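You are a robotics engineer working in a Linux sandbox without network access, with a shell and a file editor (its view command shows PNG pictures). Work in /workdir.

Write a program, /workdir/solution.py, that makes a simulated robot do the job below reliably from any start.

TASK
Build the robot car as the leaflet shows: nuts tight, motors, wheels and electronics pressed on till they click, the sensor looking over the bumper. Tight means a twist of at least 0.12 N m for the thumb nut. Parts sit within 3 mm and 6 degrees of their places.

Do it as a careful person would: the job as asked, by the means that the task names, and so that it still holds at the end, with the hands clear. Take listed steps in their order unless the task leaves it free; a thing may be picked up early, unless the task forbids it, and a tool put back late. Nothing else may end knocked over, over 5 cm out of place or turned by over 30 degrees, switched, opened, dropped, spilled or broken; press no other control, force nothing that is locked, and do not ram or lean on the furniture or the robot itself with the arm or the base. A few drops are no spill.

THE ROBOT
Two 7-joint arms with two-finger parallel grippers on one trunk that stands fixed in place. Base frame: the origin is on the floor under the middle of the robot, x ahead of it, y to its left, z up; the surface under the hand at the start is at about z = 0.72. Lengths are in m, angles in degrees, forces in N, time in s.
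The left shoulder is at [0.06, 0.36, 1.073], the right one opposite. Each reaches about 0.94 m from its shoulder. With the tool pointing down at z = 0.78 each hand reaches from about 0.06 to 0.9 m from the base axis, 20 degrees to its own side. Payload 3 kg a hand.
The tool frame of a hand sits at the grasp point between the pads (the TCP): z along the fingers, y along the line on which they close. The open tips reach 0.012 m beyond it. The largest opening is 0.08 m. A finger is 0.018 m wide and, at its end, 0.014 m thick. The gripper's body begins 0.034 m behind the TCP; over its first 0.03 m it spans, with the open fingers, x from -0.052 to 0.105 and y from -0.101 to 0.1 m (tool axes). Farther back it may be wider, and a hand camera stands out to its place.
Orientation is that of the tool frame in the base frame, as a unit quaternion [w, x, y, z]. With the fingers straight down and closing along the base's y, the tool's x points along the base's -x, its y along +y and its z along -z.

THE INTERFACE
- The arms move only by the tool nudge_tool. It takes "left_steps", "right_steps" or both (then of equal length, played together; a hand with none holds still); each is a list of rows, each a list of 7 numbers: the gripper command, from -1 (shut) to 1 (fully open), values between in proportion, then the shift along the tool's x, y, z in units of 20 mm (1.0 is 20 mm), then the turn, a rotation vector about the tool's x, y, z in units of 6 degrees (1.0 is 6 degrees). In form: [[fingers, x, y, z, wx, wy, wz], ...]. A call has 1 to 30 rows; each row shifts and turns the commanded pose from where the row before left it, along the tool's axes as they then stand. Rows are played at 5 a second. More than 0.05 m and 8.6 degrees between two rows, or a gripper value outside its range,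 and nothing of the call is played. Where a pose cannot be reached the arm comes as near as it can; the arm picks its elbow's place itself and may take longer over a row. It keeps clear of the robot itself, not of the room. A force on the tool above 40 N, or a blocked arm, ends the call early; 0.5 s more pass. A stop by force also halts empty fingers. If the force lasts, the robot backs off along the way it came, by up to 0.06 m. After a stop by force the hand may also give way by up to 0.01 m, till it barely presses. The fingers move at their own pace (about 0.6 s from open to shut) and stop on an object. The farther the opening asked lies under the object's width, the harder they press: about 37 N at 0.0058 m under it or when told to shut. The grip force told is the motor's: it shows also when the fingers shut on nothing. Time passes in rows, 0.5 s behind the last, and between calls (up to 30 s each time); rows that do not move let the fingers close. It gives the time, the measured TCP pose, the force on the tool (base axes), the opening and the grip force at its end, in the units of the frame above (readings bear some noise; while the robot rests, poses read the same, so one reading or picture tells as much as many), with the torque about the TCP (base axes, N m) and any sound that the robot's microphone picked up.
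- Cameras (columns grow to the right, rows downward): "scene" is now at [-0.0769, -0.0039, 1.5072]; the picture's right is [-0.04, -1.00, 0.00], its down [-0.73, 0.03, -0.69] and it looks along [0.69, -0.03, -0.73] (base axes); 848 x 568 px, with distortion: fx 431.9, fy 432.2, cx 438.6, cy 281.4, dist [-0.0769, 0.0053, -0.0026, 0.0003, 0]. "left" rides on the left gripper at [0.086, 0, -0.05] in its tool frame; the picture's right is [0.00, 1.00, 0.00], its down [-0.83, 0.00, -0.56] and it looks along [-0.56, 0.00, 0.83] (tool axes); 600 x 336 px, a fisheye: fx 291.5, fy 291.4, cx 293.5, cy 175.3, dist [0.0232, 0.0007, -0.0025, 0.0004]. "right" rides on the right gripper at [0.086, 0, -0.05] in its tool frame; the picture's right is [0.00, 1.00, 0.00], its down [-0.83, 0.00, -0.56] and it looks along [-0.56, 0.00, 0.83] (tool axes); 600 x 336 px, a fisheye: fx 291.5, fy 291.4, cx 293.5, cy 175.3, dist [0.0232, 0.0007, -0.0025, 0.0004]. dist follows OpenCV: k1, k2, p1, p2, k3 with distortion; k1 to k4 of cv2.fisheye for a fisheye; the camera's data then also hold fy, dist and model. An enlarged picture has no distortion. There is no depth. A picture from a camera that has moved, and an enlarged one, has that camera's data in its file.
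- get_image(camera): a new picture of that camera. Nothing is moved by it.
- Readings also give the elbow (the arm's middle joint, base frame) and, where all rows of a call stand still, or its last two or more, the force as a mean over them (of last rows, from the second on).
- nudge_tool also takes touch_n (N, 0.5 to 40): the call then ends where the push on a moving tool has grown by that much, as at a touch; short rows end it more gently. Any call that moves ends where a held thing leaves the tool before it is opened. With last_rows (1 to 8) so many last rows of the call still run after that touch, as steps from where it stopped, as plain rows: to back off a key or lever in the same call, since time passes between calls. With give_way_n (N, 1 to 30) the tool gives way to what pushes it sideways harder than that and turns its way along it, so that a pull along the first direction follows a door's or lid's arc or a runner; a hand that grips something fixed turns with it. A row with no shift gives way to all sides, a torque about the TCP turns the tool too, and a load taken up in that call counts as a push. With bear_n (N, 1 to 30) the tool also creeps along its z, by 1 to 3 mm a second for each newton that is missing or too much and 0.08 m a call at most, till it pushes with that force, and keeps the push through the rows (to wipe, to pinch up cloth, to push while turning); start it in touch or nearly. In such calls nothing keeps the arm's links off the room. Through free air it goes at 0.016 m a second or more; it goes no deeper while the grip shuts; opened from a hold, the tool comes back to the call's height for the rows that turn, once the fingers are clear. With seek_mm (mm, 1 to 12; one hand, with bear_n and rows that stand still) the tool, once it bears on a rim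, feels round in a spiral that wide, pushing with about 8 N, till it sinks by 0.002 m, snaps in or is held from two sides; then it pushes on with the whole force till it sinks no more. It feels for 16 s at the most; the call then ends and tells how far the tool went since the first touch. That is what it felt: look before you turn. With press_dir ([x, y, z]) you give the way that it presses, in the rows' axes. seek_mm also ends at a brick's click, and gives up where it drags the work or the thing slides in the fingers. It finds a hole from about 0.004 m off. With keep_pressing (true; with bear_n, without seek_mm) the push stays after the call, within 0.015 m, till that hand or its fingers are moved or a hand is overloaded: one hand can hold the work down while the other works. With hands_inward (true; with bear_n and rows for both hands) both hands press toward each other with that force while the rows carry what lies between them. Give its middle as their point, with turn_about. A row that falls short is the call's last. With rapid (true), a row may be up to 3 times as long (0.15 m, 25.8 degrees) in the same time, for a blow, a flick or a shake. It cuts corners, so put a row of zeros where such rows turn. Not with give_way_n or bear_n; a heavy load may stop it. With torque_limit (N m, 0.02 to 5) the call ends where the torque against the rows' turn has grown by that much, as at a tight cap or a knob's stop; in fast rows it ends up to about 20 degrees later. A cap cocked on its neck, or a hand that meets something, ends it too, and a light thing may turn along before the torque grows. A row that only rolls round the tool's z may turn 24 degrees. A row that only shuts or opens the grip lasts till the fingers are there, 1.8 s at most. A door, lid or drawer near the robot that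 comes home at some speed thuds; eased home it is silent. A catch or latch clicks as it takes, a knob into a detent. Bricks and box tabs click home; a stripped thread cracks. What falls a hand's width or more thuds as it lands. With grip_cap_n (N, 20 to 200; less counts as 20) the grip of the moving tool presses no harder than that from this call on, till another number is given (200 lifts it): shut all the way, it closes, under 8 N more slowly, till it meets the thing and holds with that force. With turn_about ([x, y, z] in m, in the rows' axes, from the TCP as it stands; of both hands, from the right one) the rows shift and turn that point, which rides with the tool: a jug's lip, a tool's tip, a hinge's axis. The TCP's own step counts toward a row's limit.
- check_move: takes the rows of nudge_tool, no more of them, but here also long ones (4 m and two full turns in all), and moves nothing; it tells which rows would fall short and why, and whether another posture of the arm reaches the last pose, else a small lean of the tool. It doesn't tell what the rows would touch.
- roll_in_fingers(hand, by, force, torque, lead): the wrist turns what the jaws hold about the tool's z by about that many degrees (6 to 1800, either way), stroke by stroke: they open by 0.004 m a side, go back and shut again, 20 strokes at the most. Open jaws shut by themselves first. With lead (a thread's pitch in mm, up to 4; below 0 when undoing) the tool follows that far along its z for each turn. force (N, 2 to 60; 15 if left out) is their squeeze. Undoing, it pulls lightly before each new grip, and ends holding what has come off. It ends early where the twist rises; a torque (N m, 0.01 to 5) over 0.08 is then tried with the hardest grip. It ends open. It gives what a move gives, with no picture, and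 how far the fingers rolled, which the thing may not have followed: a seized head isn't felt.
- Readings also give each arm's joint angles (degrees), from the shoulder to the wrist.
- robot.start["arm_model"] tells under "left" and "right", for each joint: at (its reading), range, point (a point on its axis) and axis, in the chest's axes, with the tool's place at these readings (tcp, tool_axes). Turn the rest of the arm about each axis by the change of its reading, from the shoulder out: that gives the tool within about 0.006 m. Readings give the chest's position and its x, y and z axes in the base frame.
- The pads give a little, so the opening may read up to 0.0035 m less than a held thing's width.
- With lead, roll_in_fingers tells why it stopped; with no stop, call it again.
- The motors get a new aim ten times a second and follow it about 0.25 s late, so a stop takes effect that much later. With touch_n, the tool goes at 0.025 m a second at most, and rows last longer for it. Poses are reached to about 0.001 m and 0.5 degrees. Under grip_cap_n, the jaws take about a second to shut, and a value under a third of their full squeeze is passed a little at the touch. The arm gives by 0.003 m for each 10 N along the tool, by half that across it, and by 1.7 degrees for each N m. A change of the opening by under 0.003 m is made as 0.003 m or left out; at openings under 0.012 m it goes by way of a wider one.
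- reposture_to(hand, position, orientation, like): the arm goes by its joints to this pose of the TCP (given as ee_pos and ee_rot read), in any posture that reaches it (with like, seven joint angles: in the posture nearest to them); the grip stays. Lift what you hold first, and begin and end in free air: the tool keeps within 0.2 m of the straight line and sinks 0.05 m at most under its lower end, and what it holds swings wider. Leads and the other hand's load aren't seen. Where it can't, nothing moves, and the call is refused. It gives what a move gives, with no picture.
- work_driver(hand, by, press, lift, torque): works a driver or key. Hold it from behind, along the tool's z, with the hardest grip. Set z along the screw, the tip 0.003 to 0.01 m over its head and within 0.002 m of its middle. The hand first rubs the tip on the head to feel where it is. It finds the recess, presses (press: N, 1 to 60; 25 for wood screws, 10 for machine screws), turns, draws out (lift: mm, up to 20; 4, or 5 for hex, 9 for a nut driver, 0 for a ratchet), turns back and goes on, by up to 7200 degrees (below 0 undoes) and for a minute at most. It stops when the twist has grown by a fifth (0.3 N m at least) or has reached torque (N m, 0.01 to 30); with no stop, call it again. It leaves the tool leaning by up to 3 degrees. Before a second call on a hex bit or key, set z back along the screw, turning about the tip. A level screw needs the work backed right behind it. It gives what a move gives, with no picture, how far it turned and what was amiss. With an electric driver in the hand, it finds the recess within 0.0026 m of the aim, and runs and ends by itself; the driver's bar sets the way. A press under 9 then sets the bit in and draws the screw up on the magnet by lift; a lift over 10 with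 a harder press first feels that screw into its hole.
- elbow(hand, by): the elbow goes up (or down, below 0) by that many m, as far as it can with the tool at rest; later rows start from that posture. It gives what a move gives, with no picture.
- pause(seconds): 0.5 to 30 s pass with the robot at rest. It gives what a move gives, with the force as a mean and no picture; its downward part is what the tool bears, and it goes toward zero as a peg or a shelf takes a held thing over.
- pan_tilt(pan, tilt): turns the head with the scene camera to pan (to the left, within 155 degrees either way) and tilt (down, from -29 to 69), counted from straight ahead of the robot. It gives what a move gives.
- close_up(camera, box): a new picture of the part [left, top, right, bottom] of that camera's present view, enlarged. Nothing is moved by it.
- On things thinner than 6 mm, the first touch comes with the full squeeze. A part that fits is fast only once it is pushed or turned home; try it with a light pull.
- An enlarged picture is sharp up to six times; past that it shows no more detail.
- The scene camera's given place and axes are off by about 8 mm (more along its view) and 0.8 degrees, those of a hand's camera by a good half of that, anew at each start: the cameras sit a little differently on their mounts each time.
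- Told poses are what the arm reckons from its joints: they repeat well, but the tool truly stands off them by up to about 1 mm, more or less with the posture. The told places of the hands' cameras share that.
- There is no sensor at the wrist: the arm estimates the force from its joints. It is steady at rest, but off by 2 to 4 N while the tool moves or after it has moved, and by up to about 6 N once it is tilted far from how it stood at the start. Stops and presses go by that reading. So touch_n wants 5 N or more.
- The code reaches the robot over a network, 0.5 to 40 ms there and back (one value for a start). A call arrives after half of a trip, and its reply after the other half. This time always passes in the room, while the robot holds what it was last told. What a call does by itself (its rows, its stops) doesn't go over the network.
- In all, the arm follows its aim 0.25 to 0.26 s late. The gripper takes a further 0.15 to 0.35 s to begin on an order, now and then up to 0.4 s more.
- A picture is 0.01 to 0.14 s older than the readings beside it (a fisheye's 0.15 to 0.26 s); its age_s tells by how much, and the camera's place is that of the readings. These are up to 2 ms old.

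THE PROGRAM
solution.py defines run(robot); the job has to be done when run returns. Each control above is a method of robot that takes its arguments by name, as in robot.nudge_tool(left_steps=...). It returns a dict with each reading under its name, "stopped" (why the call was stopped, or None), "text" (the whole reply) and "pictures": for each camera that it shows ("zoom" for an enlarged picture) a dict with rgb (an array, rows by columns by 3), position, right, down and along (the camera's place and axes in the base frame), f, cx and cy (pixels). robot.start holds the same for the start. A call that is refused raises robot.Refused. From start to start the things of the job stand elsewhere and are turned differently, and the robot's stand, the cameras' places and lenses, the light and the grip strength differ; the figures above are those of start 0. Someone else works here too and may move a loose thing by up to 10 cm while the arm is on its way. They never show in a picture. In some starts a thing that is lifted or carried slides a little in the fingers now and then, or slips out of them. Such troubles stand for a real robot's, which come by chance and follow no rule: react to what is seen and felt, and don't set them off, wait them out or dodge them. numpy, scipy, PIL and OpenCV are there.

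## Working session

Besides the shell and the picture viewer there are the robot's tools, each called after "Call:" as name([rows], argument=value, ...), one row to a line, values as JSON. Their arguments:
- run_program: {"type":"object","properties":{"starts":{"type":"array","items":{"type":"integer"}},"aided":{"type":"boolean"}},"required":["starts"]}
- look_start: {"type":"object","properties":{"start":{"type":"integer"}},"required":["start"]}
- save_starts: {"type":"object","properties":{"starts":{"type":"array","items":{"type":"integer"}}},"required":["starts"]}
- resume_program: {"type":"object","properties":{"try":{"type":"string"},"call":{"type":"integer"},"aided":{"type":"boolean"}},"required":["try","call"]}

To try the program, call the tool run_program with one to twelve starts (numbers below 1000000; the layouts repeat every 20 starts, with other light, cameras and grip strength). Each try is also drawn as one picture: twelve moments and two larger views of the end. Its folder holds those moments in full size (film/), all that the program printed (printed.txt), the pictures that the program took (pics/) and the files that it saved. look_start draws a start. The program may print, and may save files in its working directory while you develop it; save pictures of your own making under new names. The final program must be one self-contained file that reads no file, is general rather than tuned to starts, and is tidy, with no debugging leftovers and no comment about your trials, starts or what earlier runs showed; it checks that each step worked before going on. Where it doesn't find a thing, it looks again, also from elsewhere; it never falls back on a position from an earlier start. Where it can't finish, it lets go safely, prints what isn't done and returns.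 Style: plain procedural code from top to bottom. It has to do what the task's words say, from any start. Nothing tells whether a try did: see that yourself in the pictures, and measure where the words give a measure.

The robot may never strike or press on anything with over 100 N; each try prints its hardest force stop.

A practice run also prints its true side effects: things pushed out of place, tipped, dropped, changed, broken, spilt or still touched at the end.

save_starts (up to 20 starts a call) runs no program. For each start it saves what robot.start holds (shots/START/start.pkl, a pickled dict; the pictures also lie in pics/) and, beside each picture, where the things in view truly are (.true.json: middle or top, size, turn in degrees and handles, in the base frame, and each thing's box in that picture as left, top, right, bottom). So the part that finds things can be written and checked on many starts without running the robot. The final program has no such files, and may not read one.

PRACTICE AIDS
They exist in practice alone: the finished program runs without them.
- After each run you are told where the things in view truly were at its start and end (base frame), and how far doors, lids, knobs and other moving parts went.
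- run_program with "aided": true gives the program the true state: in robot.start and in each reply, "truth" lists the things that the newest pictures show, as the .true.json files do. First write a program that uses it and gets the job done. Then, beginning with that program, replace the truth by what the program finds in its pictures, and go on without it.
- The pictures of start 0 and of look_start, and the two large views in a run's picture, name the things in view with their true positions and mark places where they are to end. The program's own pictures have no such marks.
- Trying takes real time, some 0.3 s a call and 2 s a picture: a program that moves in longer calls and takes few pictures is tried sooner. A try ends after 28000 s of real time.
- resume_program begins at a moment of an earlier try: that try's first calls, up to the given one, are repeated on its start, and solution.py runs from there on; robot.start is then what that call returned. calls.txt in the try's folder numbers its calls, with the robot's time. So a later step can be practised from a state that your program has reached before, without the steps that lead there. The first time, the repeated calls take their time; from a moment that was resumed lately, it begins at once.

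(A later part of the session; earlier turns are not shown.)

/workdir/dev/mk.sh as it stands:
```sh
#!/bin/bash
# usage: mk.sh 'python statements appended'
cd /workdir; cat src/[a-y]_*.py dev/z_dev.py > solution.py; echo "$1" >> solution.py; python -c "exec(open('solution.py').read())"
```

```bash
cd /workdir; cat src/d_find.py src/e_plan.py
```

```text
# ---------------------------------------------------------------- finding the car and the parts

# Ranges of hue, saturation and value once the picture is balanced so that the mat has MAT_COLOUR.
MAT_COLOUR = np.array([85, 125, 170], np.float32)
COLOURS = {
    "orange": ((4, 28), (0.6, 1), (110, 999)), "yellow": ((52, 105), (0.22, 1), (80, 999)),
    "brass": ((33, 52), (0.5, 1), (80, 215)), "black": ((0, 360), (0, 1), (0, 84)),
    "blue": ((212, 238), (0.62, 1), (50, 999)), "white": ((0, 360), (0, 0.25), (110, 999)),
    "green": ((125, 185), (0.22, 1), (20, 130)), "purple": ((250, 325), (0.15, 1), (15, 110)),
    "red": ((0, 12), (0.55, 1), (100, 999)),
}


def colour_mask(view, colour):
    if "hsv" not in view:
        balanced = cv2.GaussianBlur(view["rgb"].astype(np.float32), (0, 0), 1) * MAT_COLOUR / mat_colour(view)
        view["hsv"] = cv2.cvtColor(balanced, cv2.COLOR_RGB2HSV)
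    return cv2.inRange(view["hsv"], *np.array(COLOURS[colour], float).T.copy()) > 0


def mat_colour(view):
    rgb = view["rgb"].astype(np.float32)
    bluish = (rgb[..., 2] > 1.2 * rgb[..., 0] + 5) & (rgb[..., 1] > 60)
    return np.median(rgb[bluish], axis=0) if bluish.mean() > 0.01 else MAT_COLOUR


def silhouette(view, shape, pose):
    mask = np.zeros(view["rgb"].shape[:2], np.uint8)
    for corners in shape["corners"]:
        cv2.fillConvexPoly(mask, cv2.convexHull(project(view, apply(pose, corners)).round().astype(np.int32)), 1)
    return mask > 0


def colour_spots(mask, size, count):
    """The pixels round which the mask is densest for a thing of that radius in pixels, best first."""
    scale = min(1.0, 5 / size)
    small = cv2.resize(mask.astype(np.float32), None, fx=scale, fy=scale, interpolation=cv2.INTER_AREA)
    dense = cv2.GaussianBlur(small, (0, 0), 0.45 * size * scale) - cv2.GaussianBlur(small, (0, 0), 1.1 * size * scale)
    rows, columns = np.nonzero((dense > 0.015) & (dense == cv2.dilate(dense, np.ones((5, 5)))))
    order = np.argsort(-dense[rows, columns])[:count]
    return (np.c_[columns, rows][order] + 0.5) / scale - 0.5


def headings(kind):
    """Turns about the upright, close enough together for the search."""
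    return [about("z", angle) for angle in np.arange(0, PARTS[kind]["period"], 6)]


def sight_chassis(view, guess, reach):
    """The chassis near the guess in a picture whose camera may be well off its told place, as (agreement, pose)."""
    shape, spread = SHAPES["chassis"], (20, 20, 20, 1, 1, 3)
    for depth, turns in ((6, (-3, 0, 3)), (2, (0,))):
        flat = levelled(guess, guess[2, 3])
        guesses = [stepped(flat, (0, 0, k * depth, 0, 0, turn)) for k in range(-4, 5) for turn in turns]
        guess = fit([view], shape, locate(view, shape, guesses, spread, reach, 3)[1], spread)
    return agreement(view, shape, guess), guess


def find_chassis():
    """The chassis as the head camera sees it; the head looks about if it has to."""
    pan, tilt = now["head"]
    for aside in (0, 35, -35):
        if aside:
            call("pan_tilt", pan=pan + aside, tilt=tilt)
        wide = now["wide"]["scene"] = call("get_image", camera="scene")["pictures"]["scene"]
        whole = view_of(wide, camera_pose(wide), np.eye(4))
        for spot in colour_spots(colour_mask(whole, "orange"), 30, 3):
            middle = frame(ray_point(whole, spot, now["car"][2, 3]))
            view = snap("scene", apply(middle, box(-110, 110, -110, 110, 0, 1)), 25)
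            rough = search(view, SHAPES["chassis"], [middle @ turn for turn in headings("chassis")], 50)[0]
            match, pose = max((sight_chassis(view, rough @ about("z", end), 35) for end in (0, 180)), key=lambda f: f[0])
            if match > 0.4:
                return view, pose
    raise Trouble("the chassis was not found")


def calibrate_hand(hand):
    """Looks at the chassis from several sides to learn how the camera sits. Returns the chassis' pose."""
    shape, side, car, sightings = SHAPES["chassis"], SIDE[hand], now["car"], []
    ahead = placed(np.eye(4), car[:3, 3])
    for x, y, z, yaw in ((-70, 20, 170, 0), (-70, 120, 150, 0), (20, 70, 150, -80), (-10, 40, 160, -140),
                         (-70, -30, 160, 40), (-70, -90, 150, 0), (-120, 10, 115, 0)):
        goal = ahead @ frame((x, y * side, z), (0, 0, yaw * side)) @ DOWN
        while stretch(hand, goal) > 700:
            goal[:3, 3] += (now["shoulder"][hand] - goal[:3, 3]) * (0.02, 0.02, 0)
        travel(hand, goal)
        view = look(hand, apply(car, shape["points"]), margin=15 if sightings else 45)
        match, seen = sight_chassis(view, car, 30 if sightings else 50)
        if match > 0.4:
            car = car if sightings else levelled(seen, seen[2, 3])
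            sightings.append((view, seen))
    if len(sightings) < 5:
        raise Trouble(f"the {hand} camera did not see the chassis well enough")
    car, now["mount"][hand] = fit_mount(sightings, car, (20, 20, 20, 0.1, 0.1, 5), (8, 8, 8, 0.6, 0.6, 0.6))
    return lifted(car, calibrate_fingers(hand))


def calibrate_fingers(hand):
    """Upright views leave the camera's height on the hand open, so that is taken from a picture of the fingers.
    Returns by how much it raised the camera."""
    for opening in (45, 30, 60):
        set_opening(hand, opening)
        tool, pads = now["tool"][hand], pads_shape(now["width"][hand])
        view = snap(hand, apply(tool, pads["points"]), 14)
        guesses = [tool @ frame((0, 0, z)) for z in np.arange(-18, 18.1, 1.5)]
        match, seen = locate(view, pads, guesses, (0.3, 1, 3, 0.02, 0.02, 0.02), 2.5, 4)
        if match > 0.4:
            z = (inv(tool) @ seen)[2, 3]
            now["mount"][hand] = inv(now["lens"][hand]) @ frame((0, 0, -z)) @ now["lens"][hand] @ now["mount"][hand]
            return z
    raise Trouble(f"the {hand} camera did not see its fingers")


def calibrate():
    """Brings the three cameras and both arms to agree on where the chassis is."""
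    for hand in HANDS:
        park(hand)
    view, seen = find_chassis()
    now["car"] = seen
    cars = {}
    for hand in HANDS:
        cars[hand] = now["car"] = calibrate_hand(hand)
    mean = stepped(cars["left"], step_between(cars["left"], cars["right"]) / 2)
    now["car"] = levelled(mean, mean[2, 3])
    now["mount"]["scene"] = fit_mount([(view, seen)], now["car"], [0.01] * 6, (10, 10, 20, 1, 1, 1))[1]
    now["things"].append(dict(kind="chassis", pose=now["car"], on=None, fast=True))


def floor_at(point):
    """The height of the mat, or of the table beside it."""
    x, y, _ = apply(inv(now["car"]), point)
    return now["car"][2, 3] - PLATE_OVER_MAT - MAT_OVER_TABLE * (not (MAT[0] < x < MAT[1] and MAT[2] < y < MAT[3]))


def overview():
    """Two pictures of the mat's halves from the head."""
    for hand in HANDS:
        park(hand)
    return [snap("scene", apply(now["car"], box(-230, 130, -30 * side, 350 * side, -30, 20)), 0) for side in (1, -1)]


def faced(kind, pose):
    """Of the poses in which the part looks the same, the one that is turned most like the car. A wheel stands with
    its hub toward the car."""
    period = PARTS[kind]["period"]
    local = inv(now["car"]) @ pose
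    heading = turn_of(local)[2] + 180 * (kind == "wheel" and local[1, 3] < 0)
    return pose @ about("z", -period * np.round(heading / period))


def find(views, kind, margin):
    """The best sighting of a part of that kind that is not a known thing and lies within margin of the mat, as
    (agreement, pose), or None."""
    shape, part, found = SHAPES[kind], PARTS[kind], []
    height = part["stands"] + shape["middle"][2]
    for view in views:
        free = np.zeros(view["rgb"].shape[:2], np.uint8)
        region = level(outline(MAT[0] - margin, MAT[1] + 10, MAT[2] - margin, MAT[3] + margin), height - PLATE_OVER_MAT)
        cv2.fillConvexPoly(free, project(view, apply(now["car"], region)).astype(np.int32), 1)
        view["blockers"] = [(SHAPES[thing["kind"]], pose_of(thing), 0.4) for thing in now["things"]]
        for other, pose, _ in view["blockers"]:
            free[silhouette(view, other, pose)] = 0
        mask = colour_mask(view, part["colour"]) & (cv2.erode(free, np.ones((5, 5))) > 0)
        for spot in colour_spots(mask, shape["radius"] / pixel_size(view, SHAPES["chassis"], now["car"]), 6):
            floor = floor_at(ray_point(view, spot, now["car"][2, 3] - PLATE_OVER_MAT + height))
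            middle = ray_point(view, spot, floor + height)
            guesses = [frame(middle) @ turn @ frame(-shape["middle"]) for turn in headings(kind)]
            match, pose = locate(view, shape, guesses, (5, 5, 0.3, 0.1, 0.1, 4), 5 + shape["radius"] / 3, 4)
            inside = silhouette(view, shape, pose)
            share = mask[inside].sum() / max(inside.sum(), 1)
            banded = "band" not in part or colour_mask(view, part["band"])[inside].sum() > 0.05 * inside.sum()
            if match > 0.25 and share > part["share"] and banded:
                found.append((match, faced(kind, pose)))
    return max(found, key=lambda f: f[0], default=None)


def find_parts():
    """Finds anew, from the head, all parts that are not on the car."""
    views = overview()
    now["things"] = [thing for thing in now["things"] if thing.get("fast")]
    for margin in (10, 120):
        for kind in list(PARTS)[1:]:
            while sum(thing["kind"] == kind for thing in now["things"]) < COUNT.get(kind, 1):
                found = find(views, kind, margin)
                if found is None:
                    break
                now["things"].append(dict(kind=kind, pose=found[1], on=None))
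    if not now["holders"]:
        now["holders"] = [(SHAPES[PARTS[thing["kind"]]["holder"]], thing["pose"]) for thing in now["things"]
                          if "holder" in PARTS[thing["kind"]]]


# ---------------------------------------------------------------- choosing a grip

def gap(shape, pose, other, where):
    """Roughly how far apart two shapes are, up to 8 mm; below 0 where they overlap."""
    least = 8.0
    if norm(apply(pose, shape["middle"]) - apply(where, other["middle"])) < shape["radius"] + other["radius"] + least:
        for first, second, relative in ((shape, other, inv(where) @ pose), (other, shape, inv(pose) @ where)):
            points = apply(relative, first["points"])
            for planes, corners in zip(second["solids"], second["corners"]):
                near = points[((points > corners.min(0) - least) & (points < corners.max(0) + least)).all(1)]
                least = (near @ planes[:, :3].T + planes[:, 3]).max(1).min(initial=least)
    return least


def obstacles(thing):
    """All but that thing, as (shape, pose)."""
    return [(SHAPES[other["kind"]], pose_of(other)) for other in now["things"] if other is not thing] + now["holders"]


def room(tool, width, thing):
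    """The least gap between the hand and the mat, the leaflet behind it and all but that thing."""
    gaps = []
    for shape, pose in fingers(tool, width) + [(SHAPES["palm"], tool)]:
        x, _, z = apply(inv(now["car"]) @ pose, shape["points"]).T
        over_table = z + PLATE_OVER_MAT + MAT_OVER_TABLE
        gaps += [z.min() + PLATE_OVER_MAT, (LEAFLET_FOOT + 0.42 * over_table - x).min()]
        gaps += [gap(shape, pose, *other) for other in obstacles(thing)]
    return min(gaps)


def grip_pose(grip, tilt):
    """The tool's pose in the part's axes. It leans about the line on which the fingers close."""
    x, tip, facing, _ = grip
    height = tip + 12 * np.cos(np.radians(tilt)) + 8.75 * abs(np.sin(np.radians(tilt)))
    return frame((x, 0, height), UP * facing) @ DOWN @ about("y", tilt)


def strain(hand, tool, swing=0):
    """How awkward that pose is for the arm, if the tool also has to roll so far either way."""
    if not all(reachable(hand, tool @ about("z", angle)) for angle in {-swing, 0, swing}):
        return np.inf
    across_body = (now["shoulder"][hand][1] - tool[1, 3]) * SIDE[hand]
    return 0.25 * max(stretch(hand, tool) - 660, 0) + 0.03 * abs(twist(hand, tool)[0]) + 0.01 * across_body


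def plan(thing, start, goal, screwing=False, lean=30):
    """The hand, its grip in the part's axes, the width there and the goal (turned at will for a round part) that are
    easiest to reach and leave room for the fingers at both ends; None if there are none."""
    part, options, rooms = PARTS[thing["kind"]], [], {}
    for hand, tilt in itertools.product(HANDS, (0,) if screwing else range(-lean, lean + 1, 5)):
        poses = {grip: grip_pose(grip, tilt) for grip in part["grips"]}
        taking = {grip: strain(hand, start @ pose) for grip, pose in poses.items()}
        putting = {grip: strain(hand, goal @ pose, SWING * screwing) for grip, pose in poses.items()
                   if not (screwing and grip[2] % 180)}
        options += [(taking[here] + putting[there] + abs(tilt) + abs(here[0]) + 3 * here[1], hand, tilt, here, there)
                    for here in taking for there in putting if here == there or part["period"] == 1]
    for _, hand, tilt, here, there in sorted(option for option in options if option[0] < np.inf):
        for key, where, spare in (((0, here, tilt), start, 10), ((1, there, tilt), goal, 5)):
            if key not in rooms:
                rooms[key] = room(where @ grip_pose(*key[1:]), here[3] + spare, thing)
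        if min(rooms[0, here, tilt], rooms[1, there, tilt]) > 0.8:
            return hand, grip_pose(here, tilt), here[3], goal @ about("z", there[2] - here[2])
    return None


def free_spots(thing):
    """Upright poses for the part on the mat, well clear of all else, the nearest first."""
    shape, here = SHAPES[thing["kind"]], pose_of(thing)
    height = -PLATE_OVER_MAT - shape["points"][:, 2].min()
    grid = itertools.product(np.arange(MAT[0] + 40, MAT[1] - 39, 25), np.arange(MAT[2] + 40, MAT[3] - 39, 25))
    for spot in sorted((now["car"] @ frame((x, y, height)) for x, y in grid), key=lambda s: norm((s - here)[:2, 3])):
        x, y, _ = apply(inv(now["car"]) @ spot, shape["points"]).T
        on_mat = MAT[0] < x.min() and x.max() < MAT[1] and MAT[2] < y.min() and y.max() < MAT[3]
        if on_mat and all(gap(shape, lifted(spot, up), *other) > 7 for other in obstacles(thing) for up in (0, 20)):
            yield faced(thing["kind"], spot)
```

```bash
cd /workdir; cat src/f_handle.py src/g_run.py dev/z_dev.py
```

```text
# ---------------------------------------------------------------- measuring with a hand's camera

def measure(hand, thing, grip, within=200):
    """Looks at the thing from two places over the tool's pose 'grip' (in the thing's axes) and gives its pose. Only
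    what lies within that distance of the tool is pictured."""
    shape, pose = SHAPES[thing["kind"]], pose_of(thing)
    spread = (5, 5, 1.5, 0.3, 0.3, 0.01 if PARTS[thing["kind"]]["period"] == 1 else 4)
    focus = shape["points"][norm(shape["points"][:, :2] - grip[:2, 3], axis=1) < within]
    places = [pose @ grip @ frame((x, y, -100)) for x, y in ((-45, 0), (0, 60), (0, -60), (0, 0))]
    places = [lifted(place, max(now["car"][2, 3] + CLEARANCE - place[2, 3], 0)) for place in places]
    travel(hand, next((place for place in places if reachable(hand, place)), lifted(pose @ grip, 100)))
    first = look(hand, apply(pose, focus), [thing], 15)
    starts = search(first, shape, [stepped(pose, (0, 0, 0, 0, 0, a)) for a in (-4, 0, 4)], 12, 2) + [pose]
    match, seen = best_fit([first], shape, pose, spread, starts)
    if match < 0.25:
        raise Trouble(f"the {thing['kind']} is not where it was")
    cross(hand, lifted(seen @ grip, 42))
    second = look(hand, apply(seen, focus), [thing])
    match, seen = best_fit([first, second], shape, pose, spread, search(second, shape, [seen], 5) + [seen, pose])
    if match < 0.3:
        raise Trouble(f"the {thing['kind']} is not where it was")
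    return seen


def measure_held(hand, thing):
    """Corrects where the thing sits in the fingers."""
    shape, pose = SHAPES[thing["kind"]], pose_of(thing)
    view = look(hand, apply(pose, shape["points"]), [thing])
    view["eye"] = inv(now["tool"][hand]) @ view["eye"]
    view["blockers"] = [(*finger, 0.8) for finger in fingers(np.eye(4), now["width"][hand])]
    held = fit([view], shape, thing["pose"], (0.5, 0.5, 0.3, 0.5, 1, 0.5), 1.5)
    guesses = [stepped(thing["pose"], (0, 0, z, 0, lean, 0)) for z in range(-3, 10, 2) for lean in range(-12, 13, 3)]
    match, slid = locate(view, shape, guesses, (2, 0.5, 2, 0.5, 3, 0.5), 6, 4)
    doubt = 0.04 + 0.01 * norm(step_between(held, slid)[:3])
    thing["pose"] = slid if match > agreement(view, shape, held) + doubt else held
    DEV['slid'] = step_between(held, slid), match, agreement(view, shape, held)


# ---------------------------------------------------------------- taking a part and putting it on

def take(hand, thing, grip, width):
    now["opening"][hand] = min(width + 10, 80)
    thing["pose"] = measure(hand, thing, grip)
    goal = thing["pose"] @ grip
    if move(hand, goal, pace=10, touch_n=9)["stopped"] or not settle(hand, goal):
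        raise Trouble(f"the fingers met something beside the {thing['kind']}")
    set_opening(hand, 0)
    if abs(now["width"][hand] - width + 1) > 3:
        set_opening(hand, width + 10)
        raise Trouble(f"the fingers did not close on the {thing['kind']}")
    off = step_between(inv(grip), inv(now["tool"][hand]) @ thing["pose"])
    thing.update(on=hand, pose=stepped(inv(grip), off * (1, 0, 1, 0, 1, 0)), width=now["width"][hand])
    move(hand, lifted(now["tool"][hand], 25), pace=10, rest=0)
    move(hand, lifted(now["tool"][hand], 50))
    measure_held(hand, thing)


def press(hand, way, force, **options):
    direction = [float(v) for v in now["tool"][hand][:3, :3].T @ way]
    return play(hand, [row(now["opening"][hand])] * 8, bear_n=force, press_dir=direction, **options)


def let_go(hand, thing, host=None):
    """Opens the fingers; from then on the thing counts from the host."""
    pose = pose_of(thing) if host is None else inv(pose_of(host)) @ pose_of(thing)
    thing.update(on=host, pose=pose, fast=host is not None)
    set_opening(hand, thing["width"] + 6)


def withdraw(hand):
    move(hand, lifted(now["tool"][hand], 42), pace=10)


def put_down(hand, thing, spot):
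    cross(hand, lifted(spot, 25) @ inv(thing["pose"]))
    measure_held(hand, thing)
    move(hand, lifted(spot, 8) @ inv(thing["pose"]), pace=10)
    move(hand, lifted(spot, -6) @ inv(thing["pose"]), pace=2, touch_n=6)
    press(hand, -UP, 3)
    let_go(hand, thing)
    withdraw(hand)


def enter(hand, thing, seat, way):
    """Leads the part into its place with a light push. True if it went in, and did not stop on the rim."""
    part = PARTS[thing["kind"]]
    move(hand, frame(way * (part["lead"] + 5)) @ now["tool"][hand], pace=2, touch_n=8)
    for options in ({}, dict(seek_mm=4)):
        press(hand, way, 8 if options else 5, **options)
        short = (seat - pose_of(thing))[:3, 3] @ way
        if short < part["rests"] + min((part["lead"] - part["rests"]) / 2, 2.5):
            return True
    return False


def click_home(hand, way):
    """Presses harder and harder till the click is heard, then eases off."""
    for force in (16, 20, 23, 26, 30, 30):
        if "snap" not in now["heard"]:
            press(hand, way, force)
    press(hand, way, 5)
    return "snap" in now["heard"]


def insert(hand, thing, seat):
    part = PARTS[thing["kind"]]
    way = -seat[:3, 1 if thing["kind"] == "wheel" else 2]
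    ready = frame(-way * (part["lead"] + 3)) @ seat
    cross(hand, lifted(ready, 12) @ inv(thing["pose"]))
    for _ in range(3):
        measure_held(hand, thing)
        move(hand, ready @ inv(thing["pose"]), pace=6)
        settle(hand, ready @ inv(thing["pose"]))
        now["heard"] = ""
        if enter(hand, thing, seat, way) and (not part.get("clicks") or click_home(hand, way)):
            return
        move(hand, ready @ inv(thing["pose"]), lifted(ready, 12) @ inv(thing["pose"]), pace=3)
    raise Trouble(f"the {thing['kind']} did not go home")


def holds_twist(hand, start, loose):
    """Turns the nut slowly with the hardest grip. True if that ends at the twist that counts as tight."""
    settle(hand, start)
    play(hand, [roll(loose, 5)] * 2 + [row(0)])
    stopped = play(hand, [roll(0, 4)] * 10, torque_limit=TIGHT)["stopped"]
    set_opening(hand, loose)
    return "torque" in str(stopped)


def screw_down(hand, nut, host, seat, grip):
    """Starts the nut that the hand holds on its stud, runs it down stroke by stroke and tightens it."""
    light, loose, height = nut["width"] - 3, nut["width"] + 6, PARTS["nut"]["rests"]
    stroke = [row(light)] + [roll(light, SWING / 1.5)] * 3 + [row(loose)] + [roll(loose, -SWING / 1.5)] * 3
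    for _ in range(3):
        play(hand, [roll(0, SWING / 3)] * 3, bear_n=5)
        let_go(hand, nut, host)
        while height > -1.5:
            start = lifted(seat, max(height, 0) + 0.5) @ about("z", SWING) @ grip
            if height < 0 and holds_twist(hand, start, loose) and holds_twist(hand, start, loose):
                return
            settle(hand, start)
            play(hand, stroke * 3)
            height -= 3 * 2 * SWING / 360 * PITCH
        withdraw(hand)
        nut["pose"] = inv(pose_of(host)) @ lifted(seat, 3)
        height = max(measure(hand, nut, grip)[2, 3] - seat[2, 3], 0)
        move(hand, lifted(seat, height) @ grip, pace=10, touch_n=9)
        set_opening(hand, 0)
    set_opening(hand, loose)
    raise Trouble("a nut does not get tight")


def relay(thing, goal, screwing):
    """Moves the part to a place on the mat from which a hand can bring it to its goal."""
    for spot in free_spots(thing):
        route = plan(thing, spot, goal, screwing) and plan(thing, pose_of(thing), spot, lean=55)
        if route:
            hand, grip, width, spot = route
            take(hand, thing, grip, width)
            put_down(hand, thing, spot)
            return plan(thing, pose_of(thing), goal, screwing)
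    return None


def mount(kind, host_kind, seat):
    host = next(thing for thing in now["things"] if thing["kind"] == host_kind)
    loose = [thing for thing in now["things"] if thing["kind"] == kind and not thing.get("fast")]
    if not loose:
        raise Trouble(f"no {kind} was found")
    goal, screwing = pose_of(host) @ seat, kind == "nut"
    thing = min(loose, key=lambda thing: norm((pose_of(thing) - goal)[:3, 3]))
    route = plan(thing, pose_of(thing), goal, screwing) or relay(thing, goal, screwing)
    if not route:
        raise Trouble(f"no hand can bring the {kind} to its place")
    hand, grip, width, goal = route
    seat = inv(pose_of(host)) @ goal
    seen = measure(hand, host, seat @ grip, 70)
    if host["on"] is None:
        host["pose"] = levelled(seen, host["pose"][2, 3])
    take(hand, thing, grip, width)
    insert(hand, thing, seen @ seat)
    if screwing:
        screw_down(hand, thing, host, seen @ seat, grip)
    else:
        let_go(hand, thing, host)
    thing["pose"] = seat
    withdraw(hand)
    miss = np.abs(step_between(seen @ seat, measure(hand, thing, grip)))
    if norm(miss[:3]) > 2.8 or miss[3:].max() > 5:
        print(f"the {kind} looks {miss} off")


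# ---------------------------------------------------------------- the job

def begin(robot):
    start, cameras = robot.start, HANDS + ("scene",)
    now.update(robot=robot, tool={}, width={}, force={}, opening={hand: 80.0 for hand in HANDS}, things=[], holders=[],
               mount={camera: np.eye(4) for camera in cameras}, wide=dict(start["pictures"]), heard="",
               head=start["head pan, tilt"],
               car=frame((600, 0, 720 + MAT_OVER_TABLE + PLATE_OVER_MAT)))
    remember(start)
    now["lens"] = {hand: inv(now["tool"][hand]) @ camera_pose(now["wide"][hand]) for hand in HANDS}
    now["shoulder"] = {hand: 1000 * np.add(start["chest position"], start["arm_model"][hand]["point"][0])
                       for hand in HANDS}


def clear_hands():
    """Puts down what the hands still hold and takes them away."""
    for hand in HANDS:
        thing = held_by(hand)
        if thing is not None:
            withdraw(hand)
            grip = inv(thing["pose"])
            spot = next((spot for spot in free_spots(thing) if reachable(hand, spot @ grip)
                         and room(spot @ grip, thing["width"] + 8, thing) > 0.8), None)
            if spot is not None:
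                put_down(hand, thing, spot)
        if now["tool"][hand][2, 3] < now["car"][2, 3] + CLEARANCE - 42:
            withdraw(hand)
    for hand in HANDS:
        park(hand)


def do_step(kind, host_kind, seat):
    for _ in range(4):
        try:
            return mount(kind, host_kind, seat)
        except Trouble as trouble:
            print(f"{trouble}; looking again")
            clear_hands()
            find_parts()
    raise Trouble(f"the {kind} is not on the car")


def run(robot):
    begin(robot)
    calibrate()
    find_parts()
    for step in STEPS:
        do_step(*step)
    clear_hands()


# ======================================================== development hooks (not in the final program)
import os, pickle, time, traceback
np.set_printoptions(precision=2, suppress=True, linewidth=220)
DEV = dict(t=0, calls=0, views=[], step='cal', n=0)
def v6(M): return np.r_[M[:3, 3], turn_of(M)]
def name_of(shape): return next((k for k, s in SHAPES.items() if s is shape), 'pads')
def short(t):
    for a, b in (("the force on the tool changed by as much as was asked; the commanded pose now lies on the row's line, as far along as the tool got", 'touch'), (' (right hand)', ''), (' (left hand)', '')): t = t.replace(a, b)
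    return t
import builtins
_log = open('log.txt', 'w') if os.path.basename(os.getcwd()) != 'workdir' else None
def print(*a, **k):
    k.pop('file', None); k.pop('flush', None); builtins.print(*a, file=_log, flush=True, **k)
def call(control, **a):
    r = remember(getattr(now['robot'], control)(**a)); DEV['calls'] += 1; DEV['t'] = r.get('t', DEV.get('t'))
    opts = {k: v for k, v in a.items() if not k.endswith('_steps') and k not in ('press_dir', 'camera', 'box', 'hand')}
    extra = [l for l in r['text'].split('\n') if not l.startswith(('t:', 'left_', 'right_', 'chest', 'head pan', 'left joints', 'right joints')) and l.strip()] if control not in ('close_up', 'get_image') else []
    h = a.get('hand') or next((k[:-6] for k in a if k.endswith('_steps')), None)
    if h and (extra or r['stopped'] or (opts and VERBOSE) or VERBOSE > 1):
        held = next((t for t in now['things'] if t['on'] == h), None) if 'things' in now else None
        rel = step_between(DEV['goal'], pose_of(held)) if held is not None and 'goal' in DEV else v6(inv(now['car']) @ now['tool'][h])[:3]
        print(f"   #{DEV['calls']} {control[:5]} {opts} {rel} F{now['force'][h].round(1)} M{r[h + '_moment']} w{now['width'][h]:.1f} g{r[h + '_grasp_force']}", short(' | '.join(extra))[:CUT], flush=True)
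    return r
_snap = snap
def snap(camera, points, margin=8):
    v = _snap(camera, points, margin); v['tag'] = f"{DEV['calls']:04d}_{camera[0]}"; v['camera'] = camera; v['fits'] = {}
    if camera in HANDS: v['tool'] = now['tool'][camera].copy(); v['width'] = now['width'][camera]
    DEV['views'].append(v); return v
_fit = fit
def fit(views, shape, *a, **k):
    p = _fit(views, shape, *a, **k)
    for v in views: v.get('fits', {})[name_of(shape)] = (shape, p, v['eye'].copy())
    return p
def flush():
    os.makedirs('ov', exist_ok=True); keep = []
    for v in DEV['views']:
        im = (255 * (v['rgb'] / 255.) ** (1 / 1.2)).astype(np.uint8)
        items = [(s, p) for s, p, e in v['fits'].values()]
        if v['camera'] == 'scene' and len(items) > 1: items = [(SHAPES[t['kind']], pose_of(t)) for t in now['things']]; v['blockers'] = []
        for s, p in items:
            for x, y in visible_edges(v, s, p, 5)[1]: cv2.circle(im, (int(x * 8), int(y * 8)), 6, (0, 255, 0), -1, cv2.LINE_AA, 3)
        cv2.imwrite(f"ov/{v['tag']}_{DEV['step']}.jpg", im[..., ::-1], [1, 92])
        keep.append({**{k: v.get(k) for k in ('tag', 'camera', 'told', 'eye', 'f', 'centre', 'rgb', 'tool', 'width')}, 'fits': {k: f[1] for k, f in v['fits'].items()}, 'blockers': [(name_of(s), p, g) for s, p, g in v['blockers']]})
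    if KEEP and keep: pickle.dump(keep, open(f"ov/views_{DEV['step']}_{keep[0]['tag'][:4]}.pkl", 'wb'))
    DEV['views'] = []
def checkpoint(tag):
    flush(); pickle.dump(dict(now={k: v for k, v in now.items() if k != 'robot'}, calls=DEV['calls']), open(f'state_{tag}.pkl', 'wb'))
    print(f"== state {tag} at call {DEV['calls']} t={DEV.get('t')}", flush=True)
def traced(name, after):
    f = globals()[name]
    def g(*a, **k):
        r = f(*a, **k); after(r, *a, **k); return r
    globals()[name] = g
def agr(n): return [round(float(agreement(v, *list(v['fits'].values())[-1][:2])), 2) for v in DEV['views'][-n:] if v['fits']]
traced('take', lambda r, h, t, g, w: print('  took', t['kind'], h, 'grip', v6(g @ DOWN)[[0, 2, 3, 4, 5]].round(), 'stretch %.0f' % stretch(h, now['tool'][h])))
_measure = measure
def measure(hand, thing, *a, **k):
    before = pose_of(thing)
    try: r = _measure(hand, thing, *a, **k)
    except Trouble: print('  measure FAILED', thing['kind'], agr(2)); raise
    print('  measure', thing['kind'], step_between(before, r), agr(2)); return r
_measure_held = measure_held
def measure_held(hand, thing, *a, **k):
    before = thing['pose']; r = _measure_held(hand, thing, *a, **k)
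    DEV['views'][-1]['fits'][thing['kind']] = (SHAPES[thing['kind']], thing['pose'], None); print('  held', thing['kind'], step_between(before, thing['pose']), agr(1), 'w%.1f' % now['width'][hand], 'loose', DEV['slid'][0][[0, 2, 4]], '%.2f vs %.2f' % DEV['slid'][1:]); return r
_insert = insert
def insert(hand, thing, seat, *a, **k):
    DEV['goal'] = seat
    try: return _insert(hand, thing, seat, *a, **k)
    finally: DEV.pop('goal')
traced('calibrate', lambda r: print('  car', v6(now['car']), *[f"\n  {c} mount {v6(now['mount'][c])}" for c in now['mount']]))
traced('find_parts', lambda r: print('  parts', '; '.join(f"{t['kind']} {v6(inv(now['car']) @ pose_of(t))[[0, 1, 5]].round().astype(int)}" for t in now['things'] if not t.get('fast'))))
def restore(robot, path):
    S = pickle.load(open(path, 'rb')); now.update(S['now'], robot=robot); DEV['calls'] = S['calls']; remember(robot.start)
def run(robot):
    try:
        if RESUME: restore(robot, RESUME)
        else:
            begin(robot); calibrate(); find_parts()
        for k in range(FIRST, LAST):
            checkpoint(k); DEV['step'] = k; do_step(*STEPS[k])
            if SKIPNUT and k == 10: break
        checkpoint(LAST)
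        if LAST == 19: clear_hands()
        if EXTRA: EXTRA()
    except Exception as e: print(traceback.format_exc()[-900:]); builtins.print('EXCEPTION at step', DEV['step'], e)
    flush()
SKIPNUT = False
RESUME, FIRST, LAST, VERBOSE, KEEP, EXTRA, CUT = None, 0, 19, 1, True, None, 400
```

```bash
cd /workdir; dev/mk.sh 'KEEP=True'
```

```text
(no output)
```

Call:
run_program(starts=[69,67,70,64])

```text
start 69: the program ran to its end; ended at 1671 s after 816 calls; force stops 0; side effects: none; picture: runs/027_start69/film.png
truly, at the start (base frame, m): battery pack middle [0.722, 0.145, 0.749], turned -90.0 degrees; bumper bar middle [0.577, 0.115, 0.747], turned -90.0 degrees; upper deck middle [0.645, -0.378, 0.749], turned -90.0 degrees; deck spacer middle [0.722, 0.065, 0.753], turned -90.0 degrees; deck spacer middle [0.692, 0.02, 0.753], turned -90.0 degrees; deck spacer middle [0.662, 0.065, 0.753], turned -90.0 degrees; deck spacer middle [0.632, 0.02, 0.753], turned -90.0 degrees; red banded motor middle [0.812, 0.075, 0.751], turned -90.0 degrees; car wheel middle [0.811, 0.158, 0.773], turned 180.0 degrees; blue banded motor middle [0.812, -0.295, 0.751], turned -90.0 degrees; car wheel middle [0.811, -0.378, 0.773], turned 0.0 degrees; thumb nut middle [0.585, -0.032, 0.745], turned -90.0 degrees; thumb nut middle [0.585, -0.084, 0.745], turned -90.0 degrees; thumb nut middle [0.585, -0.136, 0.745], turned -90.0 degrees; thumb nut middle [0.585, -0.188, 0.745], turned -90.0 degrees; control board middle [0.702, -0.28, 0.752], turned -90.0 degrees
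truly, at the end (base frame, m): battery pack middle [0.7, -0.109, 0.777], turned -91.0 degrees; bumper bar middle [0.644, -0.11, 0.775], turned -90.0 degrees; upper deck middle [0.738, -0.11, 0.803], turned -90.0 degrees; deck spacer middle [0.81, -0.129, 0.781], turned -72.0 degrees; deck spacer middle [0.81, -0.091, 0.781], turned -75.0 degrees; deck spacer middle [0.666, -0.129, 0.781], turned -147.0 degrees; deck spacer middle [0.666, -0.091, 0.781], turned -153.0 degrees; red banded motor middle [0.78, -0.072, 0.779], turned -90.0 degrees; car wheel middle [0.76, -0.045, 0.779], turned 180.0 degrees; blue banded motor middle [0.78, -0.148, 0.779], turned -90.0 degrees; car wheel middle [0.76, -0.174, 0.779], turned 1.0 degrees; thumb nut middle [0.666, -0.091, 0.803], turned 179.0 degrees; thumb nut middle [0.81, -0.091, 0.803], turned -146.0 degrees; thumb nut middle [0.81, -0.129, 0.803], turned 172.0 degrees; thumb nut middle [0.666, -0.129, 0.803], turned -179.0 degrees; control board middle [0.764, -0.11, 0.812], turned -90.0 degrees

start 67: the program ran to its end; ended at 1682 s after 804 calls; force stops 0; side effects: none; picture: runs/027_start67/film.png
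truly, at the start (base frame, m): battery pack middle [0.672, 0.295, 0.749], turned -90.0 degrees; bumper bar middle [0.527, 0.265, 0.747], turned -90.0 degrees; upper deck middle [0.595, -0.228, 0.749], turned -90.0 degrees; deck spacer middle [0.672, 0.215, 0.753], turned -90.0 degrees; deck spacer middle [0.642, 0.17, 0.753], turned -90.0 degrees; deck spacer middle [0.612, 0.215, 0.753], turned -90.0 degrees; deck spacer middle [0.582, 0.17, 0.753], turned -90.0 degrees; red banded motor middle [0.762, 0.225, 0.751], turned -90.0 degrees; car wheel middle [0.761, 0.308, 0.773], turned -180.0 degrees; blue banded motor middle [0.762, -0.145, 0.751], turned -90.0 degrees; car wheel middle [0.761, -0.228, 0.773], turned 0.0 degrees; thumb nut middle [0.535, 0.118, 0.745], turned -90.0 degrees; thumb nut middle [0.535, 0.066, 0.745], turned -90.0 degrees; thumb nut middle [0.535, 0.014, 0.745], turned -90.0 degrees; thumb nut middle [0.535, -0.038, 0.745], turned -90.0 degrees; control board middle [0.652, -0.13, 0.752], turned -90.0 degrees
truly, at the end (base frame, m): battery pack middle [0.649, 0.041, 0.777], turned -90.0 degrees; bumper bar middle [0.594, 0.04, 0.775], turned -90.0 degrees; upper deck middle [0.688, 0.041, 0.803], turned -90.0 degrees; deck spacer middle [0.76, 0.022, 0.781], turned -115.0 degrees; deck spacer middle [0.76, 0.06, 0.781], turned -103.0 degrees; deck spacer middle [0.616, 0.022, 0.781], turned -16.0 degrees; deck spacer middle [0.616, 0.06, 0.781], turned -44.0 degrees; red banded motor middle [0.729, 0.079, 0.779], turned -90.0 degrees; car wheel middle [0.71, 0.105, 0.779], turned 179.0 degrees; blue banded motor middle [0.73, 0.003, 0.779], turned -90.0 degrees; car wheel middle [0.71, -0.024, 0.779], turned 1.0 degrees; thumb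 nut middle [0.616, 0.059, 0.803], turned -86.0 degrees; thumb nut middle [0.76, 0.06, 0.803], turned -46.0 degrees; thumb nut middle [0.76, 0.022, 0.803], turned -13.0 degrees; thumb nut middle [0.616, 0.021, 0.803], turned -31.0 degrees; control board middle [0.714, 0.04, 0.812], turned -90.0 degrees

start 70: the program ran to its end; ended at 1559 s after 752 calls; force stops 0; side effects: none; picture: runs/027_start70/film.png
truly, at the start (base frame, m): battery pack middle [0.572, 0.095, 0.749], turned -90.0 degrees; bumper bar middle [0.427, 0.065, 0.747], turned -90.0 degrees; upper deck middle [0.495, -0.428, 0.749], turned -90.0 degrees; deck spacer middle [0.572, 0.015, 0.753], turned -90.0 degrees; deck spacer middle [0.542, -0.03, 0.753], turned -90.0 degrees; deck spacer middle [0.512, 0.015, 0.753], turned -90.0 degrees; deck spacer middle [0.482, -0.03, 0.753], turned -90.0 degrees; red banded motor middle [0.662, 0.025, 0.751], turned -90.0 degrees; car wheel middle [0.661, 0.108, 0.773], turned -180.0 degrees; blue banded motor middle [0.662, -0.345, 0.751], turned -90.0 degrees; car wheel middle [0.661, -0.428, 0.773], turned 0.0 degrees; thumb nut middle [0.435, -0.082, 0.745], turned -90.0 degrees; thumb nut middle [0.435, -0.134, 0.745], turned -90.0 degrees; thumb nut middle [0.435, -0.186, 0.745], turned -90.0 degrees; thumb nut middle [0.435, -0.238, 0.745], turned -90.0 degrees; control board middle [0.552, -0.33, 0.752], turned -90.0 degrees
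truly, at the end (base frame, m): battery pack middle [0.549, -0.159, 0.777], turned -90.0 degrees; bumper bar middle [0.494, -0.16, 0.775], turned -90.0 degrees; upper deck middle [0.588, -0.16, 0.803], turned -91.0 degrees; deck spacer middle [0.66, -0.179, 0.781], turned -107.0 degrees; deck spacer middle [0.66, -0.14, 0.781], turned -74.0 degrees; deck spacer middle [0.516, -0.179, 0.781], turned -165.0 degrees; deck spacer middle [0.516, -0.141, 0.781], turned -167.0 degrees; red banded motor middle [0.63, -0.121, 0.779], turned -89.0 degrees; car wheel middle [0.61, -0.095, 0.779], turned -180.0 degrees; blue banded motor middle [0.629, -0.198, 0.779], turned -90.0 degrees; car wheel middle [0.61, -0.224, 0.779], turned 1.0 degrees; thumb nut middle [0.516, -0.141, 0.803], turned 142.0 degrees; thumb nut middle [0.66, -0.141, 0.803], turned 133.0 degrees; thumb nut middle [0.66, -0.179, 0.803], turned 171.0 degrees; thumb nut middle [0.516, -0.179, 0.803], turned 174.0 degrees; control board middle [0.614, -0.16, 0.812], turned -91.0 degrees

start 64: the program ran to its end; ended at 1600 s after 775 calls; force stops 0; side effects: none; picture: runs/027_start64/film.png
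truly, at the start (base frame, m): battery pack middle [0.522, 0.195, 0.749], turned -90.0 degrees; bumper bar middle [0.377, 0.165, 0.747], turned -90.0 degrees; upper deck middle [0.445, -0.328, 0.749], turned -90.0 degrees; deck spacer middle [0.522, 0.115, 0.753], turned -90.0 degrees; deck spacer middle [0.492, 0.07, 0.753], turned -90.0 degrees; deck spacer middle [0.462, 0.115, 0.753], turned -90.0 degrees; deck spacer middle [0.432, 0.07, 0.753], turned -90.0 degrees; red banded motor middle [0.612, 0.125, 0.751], turned -90.0 degrees; car wheel middle [0.611, 0.208, 0.773], turned -180.0 degrees; blue banded motor middle [0.612, -0.245, 0.751], turned -90.0 degrees; car wheel middle [0.611, -0.328, 0.773], turned 0.0 degrees; thumb nut middle [0.385, 0.018, 0.745], turned -90.0 degrees; thumb nut middle [0.385, -0.034, 0.745], turned -90.0 degrees; thumb nut middle [0.385, -0.086, 0.745], turned -90.0 degrees; thumb nut middle [0.385, -0.138, 0.745], turned -90.0 degrees; control board middle [0.502, -0.23, 0.752], turned -90.0 degrees
truly, at the end (base frame, m): battery pack middle [0.501, -0.059, 0.777], turned -90.0 degrees; bumper bar middle [0.444, -0.06, 0.775], turned -90.0 degrees; upper deck middle [0.538, -0.06, 0.803], turned -90.0 degrees; deck spacer middle [0.61, -0.078, 0.781], turned -103.0 degrees; deck spacer middle [0.61, -0.04, 0.781], turned -87.0 degrees; deck spacer middle [0.466, -0.08, 0.781], turned -179.0 degrees; deck spacer middle [0.466, -0.041, 0.781], turned -13.0 degrees; red banded motor middle [0.579, -0.021, 0.779], turned -89.0 degrees; car wheel middle [0.559, 0.005, 0.779], turned 180.0 degrees; blue banded motor middle [0.58, -0.097, 0.779], turned -90.0 degrees; car wheel middle [0.56, -0.124, 0.779], turned 1.0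 degrees; thumb nut middle [0.466, -0.041, 0.803], turned 164.0 degrees; thumb nut middle [0.61, -0.04, 0.803], turned 140.0 degrees; thumb nut middle [0.61, -0.078, 0.803], turned 171.0 degrees; thumb nut middle [0.466, -0.079, 0.803], turned 164.0 degrees; control board middle [0.564, -0.06, 0.812], turned -90.0 degrees
```

```bash
cd /workdir; for s in 69 67 70 64; do echo "=== $s"; grep -n "looks\|looking again\|EXCEPTION\|Traceback\|FAILED\|parts \|Trouble" runs/027_start$s/log.txt | cut -c1-420; cat runs/027_start$s/printed.txt | tail -3; done
```

```text
=== 69
5:  parts deck [ -86 -268    0]; wheel [  80 -268 -180]; wheel [ 80 268  -1]; battery [ -9 255   0]; board [ -29 -170    0]; shield [-128 -170    0]; bumper [-154  225    0]; red motor [ 81 185   0]; blue motor [  81 -185    0]; servo [-81 285   1]; sensor [-86 231  90]; spacer [-69 175   0]; spacer [ -9 175   0]; spacer [-39 130   0]; spacer [-99 130   0]; nut [-145   26    0]; nut [-146  -26    0]; nut [-146  -78  
29:the fingers met something beside the red motor; looking again
30:  parts deck [ -86 -268    0]; wheel [  80 -268 -180]; wheel [ 80 268  -1]; battery [ -9 255  -1]; board [ -29 -170    0]; shield [-128 -170    0]; bumper [-153  225    0]; red motor [ 61 179   0]; blue motor [  81 -185    0]; servo [-81 285   1]; sensor [-86 231  90]; spacer [-69 175   0]; spacer [ -9 175   0]; spacer [-39 130   0]; spacer [-99 130   0]; nut [-145   26    0]; nut [-146  -26    0]; nut [-146  -78 
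=== 67
5:  parts deck [ -85 -268    0]; wheel [ 80 268   0]; wheel [  81 -268 -180]; battery [-10 254   0]; board [ -29 -170    0]; shield [-128 -170    1]; bumper [-154  225    0]; red motor [ 81 185   0]; blue motor [  81 -185    0]; servo [-81 285   1]; sensor [-86 231  90]; spacer [-69 175   0]; spacer [-39 130   0]; spacer [ -9 175   0]; spacer [-99 130   0]; nut [-145   26    0]; nut [-145   78    0]; nut [-145  -26  
117:the spacer slipped out of the fingers; looking again
118:  parts deck [ -85 -268    0]; board [ -29 -170    0]; shield [-128 -170    0]; servo [-81 285   1]; sensor [-86 231  90]; spacer [-68  76   0]; nut [-145   26    0]; nut [-145  -26    0]; nut [-145   78    0]; nut [-145  -78    0]
=== 70
5:  parts deck [ -85 -268    0]; wheel [  80 -267  180]; wheel [ 80 267  -1]; battery [ -9 255   0]; board [ -29 -169    0]; shield [-128 -170    0]; bumper [-153  225    0]; red motor [ 81 185   0]; blue motor [  81 -185    0]; servo [-81 285   1]; sensor [-86 232  92]; spacer [-99 130   0]; spacer [-68 175   0]; spacer [-39 130   0]; spacer [ -9 175   0]; nut [-145   78    0]; nut [-145   26    0]; nut [-146  -26  
=== 64
5:  parts deck [ -86 -268    0]; wheel [  80 -268 -179]; wheel [ 80 268  -1]; battery [ -9 255   0]; board [ -29 -170    0]; shield [-129 -170    0]; bumper [-154  225    0]; red motor [ 81 185   0]; blue motor [  81 -185    0]; servo [-81 285   1]; sensor [-86 231  90]; spacer [-99 130   0]; spacer [-69 175   0]; spacer [-39 130   0]; spacer [ -9 175   0]; nut [-146  -78    0]; nut [-146   26    0]; nut [-146   78  
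```

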